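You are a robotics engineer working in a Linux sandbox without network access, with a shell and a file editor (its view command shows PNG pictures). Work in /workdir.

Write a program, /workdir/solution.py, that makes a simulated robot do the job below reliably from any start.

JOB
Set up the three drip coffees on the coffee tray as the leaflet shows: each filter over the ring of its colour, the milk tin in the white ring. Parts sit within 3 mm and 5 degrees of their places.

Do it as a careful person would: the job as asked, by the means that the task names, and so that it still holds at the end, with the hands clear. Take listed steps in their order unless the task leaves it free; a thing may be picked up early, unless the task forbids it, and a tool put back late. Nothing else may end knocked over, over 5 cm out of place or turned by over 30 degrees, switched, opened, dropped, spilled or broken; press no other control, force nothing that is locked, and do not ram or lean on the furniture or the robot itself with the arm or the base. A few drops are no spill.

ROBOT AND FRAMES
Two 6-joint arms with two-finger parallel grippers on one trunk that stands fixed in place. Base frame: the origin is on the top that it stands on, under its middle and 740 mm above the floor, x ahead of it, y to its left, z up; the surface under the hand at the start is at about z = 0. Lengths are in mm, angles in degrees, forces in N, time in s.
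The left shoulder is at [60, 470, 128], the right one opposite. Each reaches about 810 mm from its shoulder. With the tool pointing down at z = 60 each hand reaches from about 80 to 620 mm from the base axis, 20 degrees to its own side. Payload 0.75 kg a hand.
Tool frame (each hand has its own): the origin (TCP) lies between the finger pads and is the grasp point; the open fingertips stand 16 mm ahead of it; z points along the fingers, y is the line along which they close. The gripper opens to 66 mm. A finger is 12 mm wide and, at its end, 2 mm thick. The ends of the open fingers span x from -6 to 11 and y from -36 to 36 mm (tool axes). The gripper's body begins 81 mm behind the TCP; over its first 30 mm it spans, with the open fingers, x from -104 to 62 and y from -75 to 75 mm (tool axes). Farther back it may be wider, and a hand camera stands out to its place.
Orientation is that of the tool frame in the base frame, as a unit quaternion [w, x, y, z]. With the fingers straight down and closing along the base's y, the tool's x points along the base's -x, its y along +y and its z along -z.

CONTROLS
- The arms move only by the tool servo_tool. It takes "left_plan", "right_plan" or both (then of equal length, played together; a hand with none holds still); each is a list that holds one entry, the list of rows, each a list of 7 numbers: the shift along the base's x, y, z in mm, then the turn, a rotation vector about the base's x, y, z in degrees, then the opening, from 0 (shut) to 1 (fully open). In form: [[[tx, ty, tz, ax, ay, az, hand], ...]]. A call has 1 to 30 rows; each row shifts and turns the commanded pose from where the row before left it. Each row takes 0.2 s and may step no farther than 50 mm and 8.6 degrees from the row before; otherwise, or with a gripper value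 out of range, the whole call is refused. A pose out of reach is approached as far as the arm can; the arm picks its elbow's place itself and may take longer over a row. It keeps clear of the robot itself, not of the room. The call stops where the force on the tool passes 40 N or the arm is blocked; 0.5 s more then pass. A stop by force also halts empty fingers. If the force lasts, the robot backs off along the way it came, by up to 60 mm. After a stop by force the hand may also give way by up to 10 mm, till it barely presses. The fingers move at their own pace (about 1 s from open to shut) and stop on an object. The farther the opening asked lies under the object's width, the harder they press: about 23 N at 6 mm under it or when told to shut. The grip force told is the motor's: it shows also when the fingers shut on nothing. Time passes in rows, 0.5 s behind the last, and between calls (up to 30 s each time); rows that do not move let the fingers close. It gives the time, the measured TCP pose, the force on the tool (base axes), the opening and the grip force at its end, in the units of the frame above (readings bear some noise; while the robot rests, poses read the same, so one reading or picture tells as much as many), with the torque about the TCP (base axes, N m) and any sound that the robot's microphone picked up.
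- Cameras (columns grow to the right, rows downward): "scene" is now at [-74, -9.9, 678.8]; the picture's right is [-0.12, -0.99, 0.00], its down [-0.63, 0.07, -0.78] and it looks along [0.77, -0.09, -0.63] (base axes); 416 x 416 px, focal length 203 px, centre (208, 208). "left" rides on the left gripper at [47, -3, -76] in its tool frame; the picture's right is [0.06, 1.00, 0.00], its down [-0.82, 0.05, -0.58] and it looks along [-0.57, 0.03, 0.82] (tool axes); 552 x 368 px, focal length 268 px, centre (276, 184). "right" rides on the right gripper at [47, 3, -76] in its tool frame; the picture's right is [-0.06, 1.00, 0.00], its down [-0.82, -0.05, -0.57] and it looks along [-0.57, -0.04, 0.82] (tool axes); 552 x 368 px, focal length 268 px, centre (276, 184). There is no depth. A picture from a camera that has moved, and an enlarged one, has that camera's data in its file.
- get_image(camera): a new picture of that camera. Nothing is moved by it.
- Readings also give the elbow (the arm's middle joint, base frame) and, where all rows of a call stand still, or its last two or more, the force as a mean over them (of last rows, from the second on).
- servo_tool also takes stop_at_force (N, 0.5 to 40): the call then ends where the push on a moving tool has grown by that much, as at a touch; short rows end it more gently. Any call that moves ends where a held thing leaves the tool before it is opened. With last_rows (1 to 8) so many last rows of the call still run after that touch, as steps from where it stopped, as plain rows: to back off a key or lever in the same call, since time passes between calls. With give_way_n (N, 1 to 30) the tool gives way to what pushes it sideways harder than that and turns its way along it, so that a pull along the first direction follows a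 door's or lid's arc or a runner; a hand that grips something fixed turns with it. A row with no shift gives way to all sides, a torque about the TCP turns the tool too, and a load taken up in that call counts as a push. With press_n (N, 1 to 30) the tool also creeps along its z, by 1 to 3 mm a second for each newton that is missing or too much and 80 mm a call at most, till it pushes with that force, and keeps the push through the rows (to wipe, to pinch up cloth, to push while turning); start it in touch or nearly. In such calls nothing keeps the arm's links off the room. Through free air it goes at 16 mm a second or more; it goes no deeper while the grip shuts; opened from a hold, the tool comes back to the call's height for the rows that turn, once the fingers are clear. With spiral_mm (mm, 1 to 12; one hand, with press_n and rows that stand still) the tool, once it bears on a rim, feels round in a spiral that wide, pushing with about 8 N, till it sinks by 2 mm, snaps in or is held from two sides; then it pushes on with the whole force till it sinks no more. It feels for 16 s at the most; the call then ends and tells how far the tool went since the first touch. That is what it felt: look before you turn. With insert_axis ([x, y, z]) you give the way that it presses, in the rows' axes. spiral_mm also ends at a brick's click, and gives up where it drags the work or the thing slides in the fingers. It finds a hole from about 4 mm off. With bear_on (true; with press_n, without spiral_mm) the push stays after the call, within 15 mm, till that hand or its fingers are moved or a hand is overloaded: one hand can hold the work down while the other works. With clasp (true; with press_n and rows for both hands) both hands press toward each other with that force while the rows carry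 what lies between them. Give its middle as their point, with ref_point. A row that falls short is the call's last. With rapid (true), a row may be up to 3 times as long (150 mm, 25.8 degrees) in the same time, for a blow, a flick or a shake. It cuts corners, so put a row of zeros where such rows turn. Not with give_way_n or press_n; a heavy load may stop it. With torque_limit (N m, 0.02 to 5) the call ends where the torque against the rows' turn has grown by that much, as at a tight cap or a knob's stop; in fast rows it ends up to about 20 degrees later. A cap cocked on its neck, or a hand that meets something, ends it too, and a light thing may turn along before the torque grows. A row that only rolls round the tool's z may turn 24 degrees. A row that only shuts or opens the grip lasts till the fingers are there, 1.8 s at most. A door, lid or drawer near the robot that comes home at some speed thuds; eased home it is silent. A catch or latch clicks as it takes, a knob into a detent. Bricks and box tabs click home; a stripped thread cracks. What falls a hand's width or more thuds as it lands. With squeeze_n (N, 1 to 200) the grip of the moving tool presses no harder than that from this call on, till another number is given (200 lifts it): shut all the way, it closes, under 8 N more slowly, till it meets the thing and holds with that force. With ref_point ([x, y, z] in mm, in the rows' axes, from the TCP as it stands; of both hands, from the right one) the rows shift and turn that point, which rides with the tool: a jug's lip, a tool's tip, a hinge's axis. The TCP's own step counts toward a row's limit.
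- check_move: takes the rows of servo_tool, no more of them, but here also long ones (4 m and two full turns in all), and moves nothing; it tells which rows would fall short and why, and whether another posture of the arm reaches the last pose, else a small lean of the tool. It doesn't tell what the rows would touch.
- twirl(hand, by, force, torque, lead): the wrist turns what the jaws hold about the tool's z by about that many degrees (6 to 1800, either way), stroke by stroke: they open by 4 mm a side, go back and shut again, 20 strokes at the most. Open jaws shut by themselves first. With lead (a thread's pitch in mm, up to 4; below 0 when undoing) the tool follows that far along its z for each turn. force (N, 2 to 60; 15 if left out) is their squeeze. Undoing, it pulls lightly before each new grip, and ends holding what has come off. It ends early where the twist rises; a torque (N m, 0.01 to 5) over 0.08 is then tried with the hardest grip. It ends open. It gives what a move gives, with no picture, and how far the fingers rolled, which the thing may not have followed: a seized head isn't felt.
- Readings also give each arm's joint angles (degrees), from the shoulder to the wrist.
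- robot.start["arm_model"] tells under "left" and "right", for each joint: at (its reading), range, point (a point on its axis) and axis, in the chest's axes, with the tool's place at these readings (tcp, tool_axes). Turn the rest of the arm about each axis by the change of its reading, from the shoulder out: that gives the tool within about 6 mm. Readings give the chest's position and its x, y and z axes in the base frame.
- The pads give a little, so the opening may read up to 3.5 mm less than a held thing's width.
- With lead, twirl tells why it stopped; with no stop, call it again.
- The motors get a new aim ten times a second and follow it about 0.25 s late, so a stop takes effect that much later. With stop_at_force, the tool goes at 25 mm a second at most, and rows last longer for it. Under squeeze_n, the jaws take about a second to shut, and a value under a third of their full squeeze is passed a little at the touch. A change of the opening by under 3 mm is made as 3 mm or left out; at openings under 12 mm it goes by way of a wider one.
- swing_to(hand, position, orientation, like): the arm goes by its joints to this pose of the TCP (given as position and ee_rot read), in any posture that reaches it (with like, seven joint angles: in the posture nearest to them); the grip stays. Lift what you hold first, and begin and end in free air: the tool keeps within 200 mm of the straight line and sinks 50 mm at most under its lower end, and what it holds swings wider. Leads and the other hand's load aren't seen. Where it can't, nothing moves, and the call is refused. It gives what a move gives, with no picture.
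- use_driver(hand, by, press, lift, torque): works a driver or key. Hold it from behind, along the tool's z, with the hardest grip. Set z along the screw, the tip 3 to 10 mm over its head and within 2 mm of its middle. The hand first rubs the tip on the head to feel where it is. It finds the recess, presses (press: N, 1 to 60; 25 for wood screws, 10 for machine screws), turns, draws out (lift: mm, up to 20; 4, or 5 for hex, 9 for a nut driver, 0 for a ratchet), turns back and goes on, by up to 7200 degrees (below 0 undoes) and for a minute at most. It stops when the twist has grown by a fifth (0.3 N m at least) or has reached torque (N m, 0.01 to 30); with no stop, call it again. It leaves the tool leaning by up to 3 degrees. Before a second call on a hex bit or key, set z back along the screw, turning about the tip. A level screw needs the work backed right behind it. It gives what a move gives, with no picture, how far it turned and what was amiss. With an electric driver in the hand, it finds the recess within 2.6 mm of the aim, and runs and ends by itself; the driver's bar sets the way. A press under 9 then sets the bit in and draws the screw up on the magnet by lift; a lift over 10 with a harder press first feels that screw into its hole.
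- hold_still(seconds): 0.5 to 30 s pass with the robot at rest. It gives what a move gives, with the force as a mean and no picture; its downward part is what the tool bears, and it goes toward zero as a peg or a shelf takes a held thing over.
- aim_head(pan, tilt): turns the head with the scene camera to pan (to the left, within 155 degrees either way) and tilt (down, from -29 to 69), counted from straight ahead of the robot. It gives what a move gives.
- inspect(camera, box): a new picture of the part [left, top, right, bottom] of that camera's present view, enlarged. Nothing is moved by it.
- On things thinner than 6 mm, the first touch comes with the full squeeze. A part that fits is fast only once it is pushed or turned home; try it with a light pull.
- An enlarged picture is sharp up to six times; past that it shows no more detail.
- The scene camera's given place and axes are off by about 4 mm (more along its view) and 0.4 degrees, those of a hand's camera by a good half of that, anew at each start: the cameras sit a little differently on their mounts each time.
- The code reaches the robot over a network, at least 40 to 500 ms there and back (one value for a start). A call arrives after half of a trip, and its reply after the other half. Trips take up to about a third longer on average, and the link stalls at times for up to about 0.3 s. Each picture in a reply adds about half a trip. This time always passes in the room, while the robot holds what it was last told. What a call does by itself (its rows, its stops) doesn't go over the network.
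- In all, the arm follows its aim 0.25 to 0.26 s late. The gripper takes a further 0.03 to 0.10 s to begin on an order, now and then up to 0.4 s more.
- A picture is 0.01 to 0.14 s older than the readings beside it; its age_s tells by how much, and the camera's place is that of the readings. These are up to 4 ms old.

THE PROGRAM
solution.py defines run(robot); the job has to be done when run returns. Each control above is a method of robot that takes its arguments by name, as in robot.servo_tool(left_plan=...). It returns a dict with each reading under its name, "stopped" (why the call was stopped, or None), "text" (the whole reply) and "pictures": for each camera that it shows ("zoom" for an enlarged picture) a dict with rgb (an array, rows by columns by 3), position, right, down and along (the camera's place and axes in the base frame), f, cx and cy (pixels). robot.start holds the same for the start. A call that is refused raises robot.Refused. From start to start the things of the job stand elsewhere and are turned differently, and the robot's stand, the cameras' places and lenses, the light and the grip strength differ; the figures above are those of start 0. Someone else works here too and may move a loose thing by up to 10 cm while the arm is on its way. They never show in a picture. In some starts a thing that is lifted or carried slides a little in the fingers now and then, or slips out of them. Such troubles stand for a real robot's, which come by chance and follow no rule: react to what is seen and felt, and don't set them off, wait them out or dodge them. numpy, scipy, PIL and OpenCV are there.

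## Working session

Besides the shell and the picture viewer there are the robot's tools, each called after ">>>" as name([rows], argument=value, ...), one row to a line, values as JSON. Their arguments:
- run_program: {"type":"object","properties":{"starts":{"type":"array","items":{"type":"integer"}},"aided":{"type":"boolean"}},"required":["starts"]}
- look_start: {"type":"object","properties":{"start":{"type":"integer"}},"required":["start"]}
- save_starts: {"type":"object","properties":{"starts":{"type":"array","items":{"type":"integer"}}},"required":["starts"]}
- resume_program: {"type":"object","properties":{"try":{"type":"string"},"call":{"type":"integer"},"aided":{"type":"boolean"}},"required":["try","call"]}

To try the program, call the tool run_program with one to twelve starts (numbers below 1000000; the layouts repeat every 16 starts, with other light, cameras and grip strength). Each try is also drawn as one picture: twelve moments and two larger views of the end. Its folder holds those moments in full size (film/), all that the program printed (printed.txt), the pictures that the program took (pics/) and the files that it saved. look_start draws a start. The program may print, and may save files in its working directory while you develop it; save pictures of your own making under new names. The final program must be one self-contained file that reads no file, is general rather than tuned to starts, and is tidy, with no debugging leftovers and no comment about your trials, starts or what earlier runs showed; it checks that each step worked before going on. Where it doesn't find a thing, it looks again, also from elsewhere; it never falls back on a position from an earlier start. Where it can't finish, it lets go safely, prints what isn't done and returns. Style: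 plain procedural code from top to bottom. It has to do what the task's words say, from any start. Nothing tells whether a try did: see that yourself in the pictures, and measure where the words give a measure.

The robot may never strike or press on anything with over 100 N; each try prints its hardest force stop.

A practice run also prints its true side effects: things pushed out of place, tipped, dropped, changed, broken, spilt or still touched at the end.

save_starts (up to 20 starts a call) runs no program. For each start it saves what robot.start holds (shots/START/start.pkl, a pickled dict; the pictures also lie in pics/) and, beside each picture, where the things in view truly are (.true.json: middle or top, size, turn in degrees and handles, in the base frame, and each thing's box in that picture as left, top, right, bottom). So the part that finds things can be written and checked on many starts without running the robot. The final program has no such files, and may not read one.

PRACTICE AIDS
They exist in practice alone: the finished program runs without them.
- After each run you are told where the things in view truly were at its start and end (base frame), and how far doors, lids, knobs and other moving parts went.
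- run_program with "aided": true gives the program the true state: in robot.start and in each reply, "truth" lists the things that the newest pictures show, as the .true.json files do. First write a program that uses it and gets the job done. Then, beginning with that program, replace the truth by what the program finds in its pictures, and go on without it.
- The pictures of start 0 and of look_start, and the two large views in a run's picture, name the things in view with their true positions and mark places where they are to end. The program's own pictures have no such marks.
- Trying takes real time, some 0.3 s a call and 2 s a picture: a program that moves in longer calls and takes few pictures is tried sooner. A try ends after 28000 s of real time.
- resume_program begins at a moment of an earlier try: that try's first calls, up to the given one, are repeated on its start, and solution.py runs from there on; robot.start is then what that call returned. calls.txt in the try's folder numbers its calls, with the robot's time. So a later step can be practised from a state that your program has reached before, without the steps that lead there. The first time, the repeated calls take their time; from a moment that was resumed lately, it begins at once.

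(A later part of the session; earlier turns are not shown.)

View /workdir/viz/a.png

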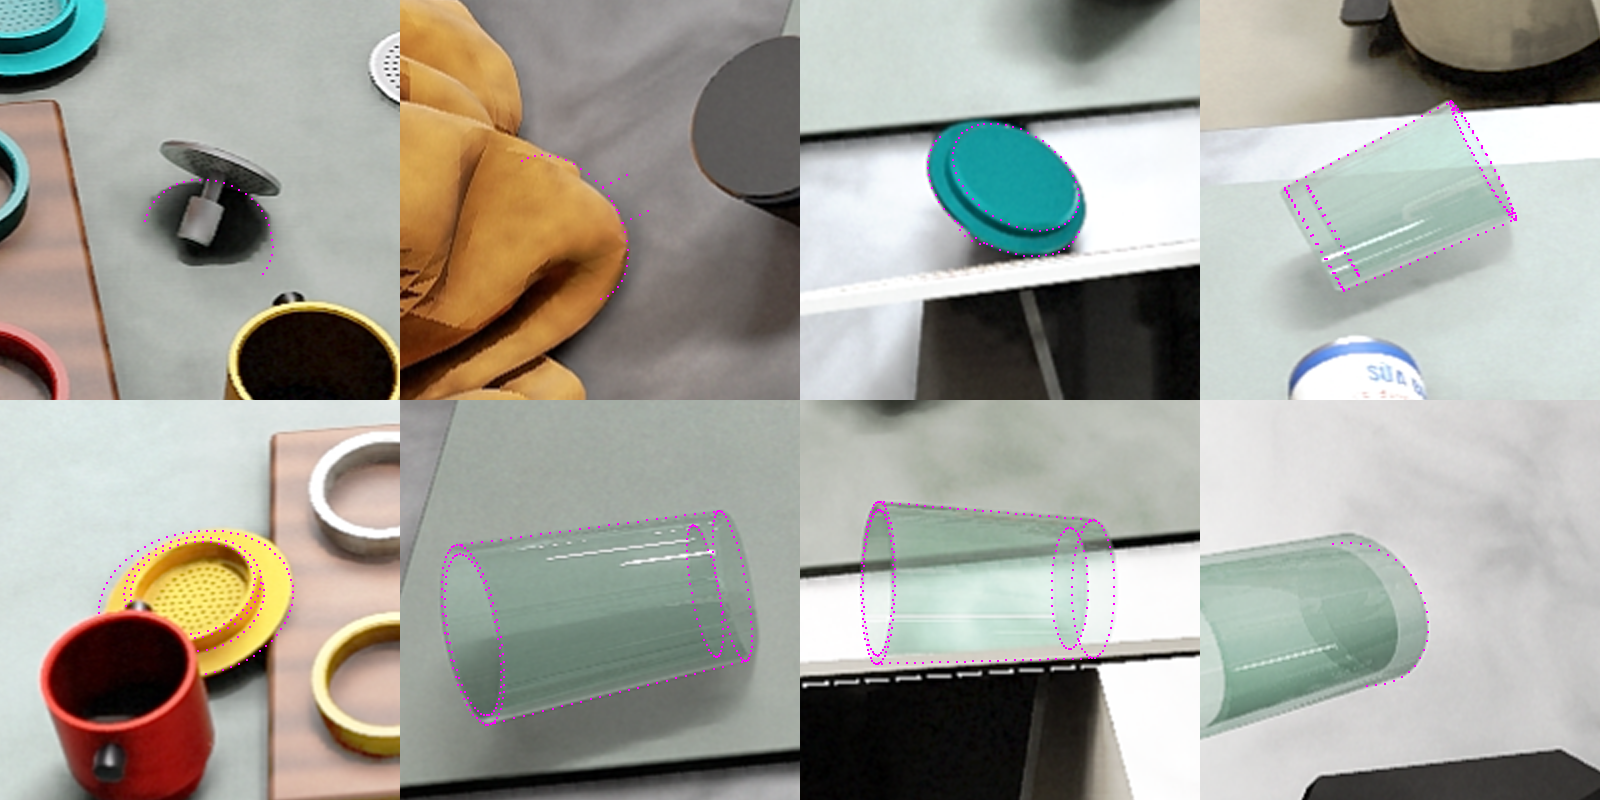

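```bash
cd /workdir; wc -l src/*.py; ls dev runs
```

```text
    19 src/a_head.py
   150 src/b_shapes.py
   204 src/c_vision.py
   127 src/d_arm.py
   339 src/e_survey.py
   478 src/f_plan.py
   210 src/g_motion.py
   224 src/h_look.py
   152 src/i_track.py
   235 src/j_job.py
  2138 total
dev:
build.sh
data.py
e_arm.py
e_arm2.py
e_lag.py
ev.sh
exp_common.py
kin0.py
lib.py
mosaic.py
names.py
plot.py
replay.py
sheet.py
showlook.py
sub.py
t1.py
t10.py
t11.py
t12.py
t13.py
t14.py
t15.py
t16.py
t17.py
t18.py
t19.py
t2.py
t20.py
t21.py
t22.py
t23.py
t24.py
t25.py
t26.py
t27.py
t28.py
t29.py
t3.py
t30.py
t31.py
t32.py
t33.py
t34.py
t35.py
t36.py
t37.py
t38.py
t39.py
t4.py
t40.py
t41.py
t42.py
t43.py
t44.py
t45.py
t46.py
t47.py
t48.py
t49.py
t5.py
t50.py
t51.py
t52.py
t6.py
t7.py
t8.py
t9.py
track.py
x_drop.py
x_exp1.py
x_exp2.py
x_log.py

runs:
002_start1
003_start0
004_start0
004_start1
005_start0
006_start0
007_start0
007_start1
007_start10
007_start13
007_start2
007_start4
007_start7
007_start8
008_start11
008_start12
008_start14
008_start15
008_start3
008_start5
008_start6
008_start9
009_start12
010_start12
011_start12
012_start5
013_start0
013_start1
013_start11
013_start13
013_start2
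013_start4
013_start8
013_start9
014_start10
014_start12
014_start13
014_start14
014_start15
014_start2
014_start3
014_start5
014_start6
014_start7
014_start8
015_start3
016_start3
016_start5
017_start13
017_start2
017_start6
017_start8
018_start10
018_start3
018_start5
018_start9
019_start3
019_start5
019_start9
```

```bash
cd /workdir; cat src/a_head.py src/b_shapes.py
```

```text
"""Sets up three drip coffees on the coffee tray, in the order of the leaflet.

Every part is a turned shape of known profile. Its outline is fitted to the edges in
the head camera's enlarged pictures and in the hand cameras' pictures. The same fits
tell where a hand truly is and how a part sits in the fingers.
Lengths are in mm; angles are in radians unless a name or a comment says degrees.
"""
import itertools
from functools import partial

import cv2
import numpy as np
from scipy.optimize import lsq_linear
from scipy.spatial import ConvexHull
from scipy.spatial.transform import Rotation

UP = np.array([0.0, 0.0, 1.0])
DEG = np.pi / 180

# ---------------------------------------------------------------- the parts

# Profiles as (radius, height). "solid" is the cut through the material, "rims" are the
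# circles that show as edges, and "walls" are the faces that show as side outlines.
SHAPES = {
    "glass": {
        "solid": [(0, 0), (24.8, 0), (29, 80), (26, 80), (21.8, 10), (0, 10)],
        "rims": [(29, 80), (26, 80), (24.7, 1.5), (21.8, 10)],
        "walls": [(24.8, 1.5, 28.9, 80)]},
    "tin": {
        "solid": [(0, 0), (25, 0), (25, 52), (0, 52)],
        "rims": [(24.8, 51.7), (24.8, 48), (24.8, 41), (24.8, 11), (24.8, 4), (24.8, 0.3)],
        "walls": [(24.7, 2, 24.7, 50)]},
    "plate": {
        "solid": [(0, 0), (23.3, 0), (23.3, 6.5), (40, 6.5), (40, 8), (28, 8.5), (28, 17),
                  (25.3, 17), (25.3, 8.5), (0, 8.5)],
        "rims": [(40, 7.9), (27.9, 16.9), (25.3, 16.8), (28, 8.7)],
        "walls": []},
    "chamber": {
        "solid": [(0, 0), (23.4, 0), (23.4, 11), (28.4, 16), (28.4, 62), (26, 62), (26, 22),
                  (0, 22)],
        "rims": [(28.5, 62), (26.1, 62), (28.3, 15.8), (23.4, 1.7)],
        "walls": [(28.3, 16, 28.3, 62)]},
    "disc": {
        "solid": [(0, 0), (24, 0), (24, 3), (3, 3), (3, 16), (6.4, 16), (6.4, 32), (0, 32)],
        "rims": [(24.1, 3), (5.6, 32), (6.4, 16.3)],
        "walls": [(6.4, 16, 6.4, 31), (2.9, 3, 2.9, 16)]},
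    "lid": {
        "solid": [(0, 0), (24.3, 0), (24.3, 6), (29.8, 6), (29.8, 7.5), (20, 12), (7.5, 14.5),
                  (7.5, 29), (0, 29)],
        "rims": [(29.7, 7.4), (7.2, 28.6), (7.6, 14.6), (24.2, 0.3)],
        "walls": [(7.5, 15, 7.5, 28)]},
    "handle": {
        "solid": [(0, 28), (5.3, 28), (5.3, 40), (0, 40)],
        "rims": [(4.8, 39.5)],
        "walls": [(5.3, 29, 5.3, 39)]},
    "ring": {
        "solid": [(26.2, 0), (31.2, 0), (31.2, 12), (26.2, 12)],
        "rims": [(31.2, 12), (26.1, 10.9), (31.1, 0.1), (26.2, 0)],
        "walls": []},
}
HANDLE_HEIGHT = 50.0
GRID = 4


def solid_map(profile):
    """The profile as a bitmap over (height, radius), a little shrunk."""
    bitmap = np.zeros((100 * GRID, 100 * GRID), np.uint8)
    cv2.fillPoly(bitmap, [np.int32(np.array(profile) * GRID + [0, 4 * GRID])], 1)
    return cv2.erode(bitmap, np.ones((5, 5), np.uint8)) > 0


SOLIDS = {kind: solid_map(shape["solid"]) for kind, shape in SHAPES.items()}
HEIGHT = {kind: max(z for _, z in shape["solid"]) for kind, shape in SHAPES.items()}
RADIUS = {kind: max(r for r, _ in shape["solid"]) for kind, shape in SHAPES.items()}


def turn(vector):
    return Rotation.from_rotvec(vector).as_matrix()


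def turn_of(matrix):
    return Rotation.from_matrix(matrix).as_rotvec()


def about_z(angle):
    c, s = np.cos(angle), np.sin(angle)
    return np.array([[c, -s, 0], [s, c, 0], [0, 0, 1.0]])


def about_y(angle):
    c, s = np.cos(angle), np.sin(angle)
    return np.array([[c, 0, s], [0, 1.0, 0], [-s, 0, c]])


def unit(vectors):
    return vectors / np.maximum(np.linalg.norm(vectors, axis=-1, keepdims=True), 1e-9)


def new_part(kind, colour, position, rotation=None):
    """A part's place "p" is the middle of its underside, and "R" holds its axes."""
    return {"kind": kind, "colour": colour, "p": np.array(position, float),
            "R": np.eye(3) if rotation is None else np.array(rotation, float)}


def pieces_of(part):
    """The turned shapes that make up a part, each as (kind, origin, axes)."""
    pieces = [(part["kind"], part["p"], part["R"])] if part["kind"] in SHAPES else []
    if part["kind"] == "chamber" and part.get("handles"):
        hub = part["p"] + HANDLE_HEIGHT * part["R"][:, 2]
        pieces += [("handle", hub, part["R"] @ about_y(side * np.pi / 2)) for side in (1, -1)]
    return pieces


def outline(part, eye, spacing):
    """Points and tangents of all the edges of a part, as seen from the eye."""
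    points, tangents = [], []
    for start, end in part.get("lines", []):
        count = max(2, int(np.linalg.norm(end - start) / spacing))
        line = start + np.outer((np.arange(count) + 0.5) / count, end - start)
        points.append(line @ part["R"].T + part["p"])
        tangents.append(np.tile(part["R"] @ unit(end - start), (count, 1)))
    for kind, origin, axes in pieces_of(part):
        ex, ey, ez = (eye - origin) @ axes
        own_points, own_tangents = [], []
        for r, z in SHAPES[kind]["rims"]:
            a = np.linspace(0, 2 * np.pi, max(8, int(2 * np.pi * r / spacing)), endpoint=False)
            own_points.append(np.c_[r * np.cos(a), r * np.sin(a), np.full(len(a), z)])
            own_tangents.append(np.c_[-np.sin(a), np.cos(a), np.zeros(len(a))])
        for r0, z0, r1, z1 in SHAPES[kind]["walls"]:
            cosine = (r0 + (r1 - r0) / (z1 - z0) * (ez - z0)) / max(np.hypot(ex, ey), 1e-6)
            if abs(cosine) > 0.9:
                continue
            count = max(2, int((z1 - z0) / spacing))
            for side in (1, -1):
                a = np.arctan2(ey, ex) + side * np.arccos(cosine)
                foot = np.array([r0 * np.cos(a), r0 * np.sin(a), z0])
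                run = np.array([r1 * np.cos(a), r1 * np.sin(a), z1]) - foot
                own_points.append(foot + np.outer((np.arange(count) + 0.5) / count, run))
                own_tangents.append(np.tile(unit(run), (count, 1)))
        points.append(np.vstack(own_points) @ axes.T + origin)
        tangents.append(np.vstack(own_tangents) @ axes.T)
    return np.vstack(points), np.vstack(tangents)


def hidden_by_parts(points, eye, parts):
    """Which of the points an opaque part hides from the eye."""
    hidden = np.zeros(len(points), bool)
    rays = unit(eye - points)
    for part in parts:
        if part["kind"] == "glass":
            continue
        for kind, origin, axes in pieces_of(part):
            size = np.hypot(RADIUS[kind], HEIGHT[kind] / 2)
            to_middle = origin + axes[:, 2] * HEIGHT[kind] / 2 - points
            along = np.sum(to_middle * rays, 1)
            half = np.sqrt(np.maximum(size ** 2 - np.sum(to_middle ** 2, 1) + along ** 2, 0))
            near = np.flatnonzero((half > 0) & (along + half > 1) & ~hidden)
            if not len(near):
                continue
            first = np.maximum(along - half, 0.5)[near, None]
            steps = first + np.linspace(0, 1, 90) * ((along + half)[near, None] - first)
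            local = (((points[near] - origin) @ axes)[:, None]
                     + steps[..., None] * (rays[near] @ axes)[:, None])
            column = np.minimum(np.hypot(local[..., 0], local[..., 1]), 99) * GRID
            row = np.clip(local[..., 2] + 4, 0, 99) * GRID
            hidden[near] = SOLIDS[kind][row.astype(int), column.astype(int)].any(1)
    return hidden
```

```bash
cd /workdir; cat src/c_vision.py
```

```text
# ---------------------------------------------------------------- pictures and edge fits

def view_of(picture):
    """A picture made ready for edge searches. The columns of "R" are the camera's axes."""
    left, _, right = np.linalg.svd(np.array([picture[k] for k in ("right", "down", "along")]).T)
    rgb = picture["rgb"]
    tones = cv2.GaussianBlur(rgb.astype(np.float32), (0, 0), 0.6)
    return {"rgb": rgb, "tones": tones, "p": np.array(picture["position"], float),
            "R": left @ right, "f": picture["f"], "blocks": [],
            "centre": np.array([picture["cx"], picture["cy"]]) - 0.5}


def project(view, points):
    local = (np.asarray(points, float) - view["p"]) @ view["R"]
    return view["centre"] + view["f"] * local[..., :2] / np.maximum(local[..., 2:], 1.0)


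def inside(view, pixels, margin):
    height, width = view["rgb"].shape[:2]
    return ((pixels >= margin).all(-1) & (pixels[..., 0] < width - 1 - margin)
            & (pixels[..., 1] < height - 1 - margin))


def hidden_by_robot(view, points):
    """Which points lie behind one of the view's convex blocks, given in the camera's frame."""
    points = (points - view["p"]) @ view["R"]
    hidden = np.zeros(len(points), bool)
    for planes in view["blocks"]:
        start = points @ planes[:, :3].T + planes[:, 3]
        change = planes[:, 3] - start
        crossing = -start / np.where(np.abs(change) < 1e-9, 1e-9, change)
        enter = np.where(change < 0, crossing, 0).max(1)
        leave = np.where(change >= 0, crossing, 1).min(1)
        hidden |= np.maximum(enter, 0) < np.minimum(leave, 1)
    return hidden


def visible_outline(view, part, parts, spacing=None):
    """The part's edge points that this view can show, with their tangents."""
    if spacing is None:
        spacing = np.clip(4 * np.linalg.norm(part["p"] - view["p"]) / view["f"], 1.5, 6)
    points, tangents = outline(part, view["p"], spacing)
    keep = inside(view, project(view, points), 3) & ((points - view["p"]) @ view["R"][:, 2] > 20)
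    points, tangents = points[keep], tangents[keep]
    keep = ~hidden_by_robot(view, points)
    points, tangents = points[keep], tangents[keep]
    others = [other for other in parts if other is not part]
    keep = ~hidden_by_parts(points, view["p"], [part] + others)
    return points[keep], tangents[keep]


def pixels_and_normals(view, points, tangents):
    pixels = project(view, points)
    along = unit(project(view, points + 0.1 * tangents) - pixels)
    return pixels, np.stack([-along[..., 1], along[..., 0]], -1)


def direction_of(normals):
    return np.rint(np.arctan2(normals[:, 1], normals[:, 0]) * 8 / np.pi).astype(int) % 8


def even_weights(normals):
    """Weights that let an outline's directions count alike, so that no straight edge passes for it."""
    directions = direction_of(normals)
    weights = 1 / (np.bincount(directions)[directions] + len(normals) / 16)
    return weights / weights.sum()


def nearest_edges(view, pixels, normals, reach):
    """For each pixel, the offset along its normal to the likeliest edge, and its strength."""
    count = int(2 * np.ceil(reach)) + 3
    offsets = np.arange(-count, count + 1) * 0.5
    tones = 0
    for shift in (-1.5, 0, 1.5):
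        line = (pixels + shift * normals[:, ::-1] * [1, -1])[:, None] \
            + offsets[:, None] * normals[:, None]
        tones = tones + cv2.remap(view["tones"], np.float32(line), None, cv2.INTER_LINEAR,
                                  borderMode=cv2.BORDER_REPLICATE) / 3
    slope = np.linalg.norm(tones[:, 2:] - tones[:, :-2], axis=2)
    slope *= 100 / (tones.mean((1, 2))[:, None] + 60)
    before, here, after = slope[:, :-2], slope[:, 1:-1], slope[:, 2:]
    offsets = offsets[2:-2]
    merit = np.where((here > before) & (here >= after), here / (here + 8), 0)
    merit = merit * np.exp(-(offsets / reach) ** 2)
    best = np.arange(len(pixels)), merit.argmax(1)
    bend = np.minimum(before[best] - 2 * here[best] + after[best], -1e-6)
    offset = offsets[best[1]] + np.clip(0.25 * (before[best] - after[best]) / bend, -0.3, 0.3)
    return offset, np.where(merit[best] > 0, here[best] ** 2 / (here[best] ** 2 + 12), 0)


def shift_body(body, twist, pivot):
    """Shifts a part or a view by twist[:3] and turns it about the pivot by twist[3:]."""
    rotation = turn(twist[3:])
    body["p"] = pivot + rotation @ (body["p"] - pivot) + twist[:3]
    body["R"] = rotation @ body["R"]


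def loose(bodies, shift, degrees, pivot):
    """One unknown of a fit: bodies that move as one, and how far they may be off."""
    spread = np.r_[np.broadcast_to(shift, 3), np.broadcast_to(degrees, 3) * DEG]
    return {"bodies": bodies, "pivot": np.array(pivot, float), "twist": np.zeros(6),
            "prior": np.diag(1 / spread ** 2)}


def fit(sightings, unknowns, parts, reaches=(5, 3, 2, 1.5, 1.5)):
    """Moves the unknowns until the outlines of the (view, part) sightings lie on edges.

    Returns, for each sighting, the share of its outline that found an edge and the
    number of its points. Each unknown gets "evidence", what the edges tell about it.
    """
    size = 6 * len(unknowns)
    local = []
    for round_number, reach in enumerate(reaches):
        if round_number in (0, 2):
            local = [visible_outline(view, part, parts) for view, part in sightings]
            local = [((points - part["p"]) @ part["R"], tangents @ part["R"])
                     for (points, tangents), (_, part) in zip(local, sightings)]
        rows, misses, weights, support = [np.zeros((0, size))], [[]], [[]], []
        for (view, part), (points, tangents) in zip(sightings, local):
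            if len(points) < 4:
                support.append((0.0, 0))
                continue
            points, tangents = points @ part["R"].T + part["p"], tangents @ part["R"].T
            pixels, normals = pixels_and_normals(view, points, tangents)
            miss, strength = nearest_edges(view, pixels, normals, reach)
            support.append((strength * (np.abs(miss) < 1.0) @ even_weights(normals), len(points)))
            depth = (points - view["p"]) @ view["R"][:, 2]
            outward = np.sum(normals * (pixels - view["centre"]), 1)
            slope = np.c_[view["f"] * normals, -outward] @ view["R"].T / depth[:, None]
            row = np.zeros((len(points), size))
            for k, unknown in enumerate(unknowns):
                sign = (any(body is part for body in unknown["bodies"])
                        - any(body is view for body in unknown["bodies"]))
                if sign:
                    arm = points - unknown["pivot"] - unknown["twist"][:3]
                    row[:, 6 * k:6 * k + 6] = sign * np.c_[slope, np.cross(arm, slope)]
            rows.append(row)
            misses.append(miss)
            weights.append(strength)
        rows, misses, weights = np.vstack(rows), np.hstack(misses), np.hstack(weights)
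        prior = np.zeros((size, size))
        for k, unknown in enumerate(unknowns):
            prior[6 * k:6 * k + 6, 6 * k:6 * k + 6] = unknown["prior"]
        so_far = np.hstack([unknown["twist"] for unknown in unknowns])
        step = np.zeros(size)
        for _ in range(4):
            weight = weights / (1 + ((misses - rows @ step) / (0.4 * reach)) ** 2) ** 2
            evidence = rows.T @ (rows * weight[:, None])
            step = np.linalg.solve(evidence + prior, rows.T @ (weight * misses) - prior @ so_far)
        for k, unknown in enumerate(unknowns):
            own = slice(6 * k, 6 * k + 6)
            for body in unknown["bodies"]:
                shift_body(body, step[own], unknown["pivot"] + unknown["twist"][:3])
            unknown["twist"] = unknown["twist"] + step[own]
            spread = np.linalg.inv(evidence + prior)[own, own]
            unknown["spread"] = spread
    return support


def edge_maps(view, blur):
    """For eight directions, how clearly an edge with that normal lies at each pixel."""
    key = ("maps", blur)
    if key not in view:
        tones = 100 * np.log(view["tones"] + 60)
        gx, gy = cv2.Sobel(tones, cv2.CV_32F, 1, 0) / 8, cv2.Sobel(tones, cv2.CV_32F, 0, 1) / 8
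        xx, xy, yy = (gx * gx).sum(2), (gx * gy).sum(2), (gy * gy).sum(2)
        maps = []
        for angle in np.arange(8) * np.pi / 8:
            c, s = np.float32(np.cos(angle)), np.float32(np.sin(angle))
            power = np.maximum(c * c * xx + 2 * c * s * xy + s * s * yy, 0)
            clear = cv2.GaussianBlur(power / (xx + yy + 8) * (power / (xx + yy + 1e-3)) ** 2,
                                     (0, 0), blur)
            maps.append(clear - 0.7 * cv2.blur(clear, (21, 21)))
        view[key] = np.pad(np.array(maps), ((0, 0), (1, 1), (1, 1)))
    return view[key]


def edge_score(view, pixels, normals, blur):
    """The mean edge clarity over the last axis of an array of pixels."""
    maps = edge_maps(view, blur)
    column = np.clip(pixels[..., 0] + 1.5, 0, maps.shape[2] - 1).astype(int)
    row = np.clip(pixels[..., 1] + 1.5, 0, maps.shape[1] - 1).astype(int)
    return maps[direction_of(normals), row, column] @ even_weights(normals)


def best_twist(view, points, tangents, twists, pivot, blur=1.0):
    """Of many small motions of an outline, the one that lays it best on the edges."""
    pick = slice(None, None, len(points) // 250 + 1)
    points, tangents = points[pick], tangents[pick]
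    _, normals = pixels_and_normals(view, points, tangents)
    scores = []
    for chunk in np.array_split(twists, len(twists) // 2000 + 1):
        moved = (points - pivot) @ turn(chunk[:, 3:]).transpose(0, 2, 1) + pivot
        scores.append(edge_score(view, project(view, moved + chunk[:, None, :3]), normals, blur))
    scores = np.hstack(scores)
    return twists[scores.argmax()], scores.max()


def twist_grid(*axes):
    """All sums of steps along the given (twist of one step, steps to either side) axes."""
    counts = np.array(list(itertools.product(*[range(-n, n + 1) for _, n in axes])))
    return counts @ np.array([step for step, _ in axes], float)
```

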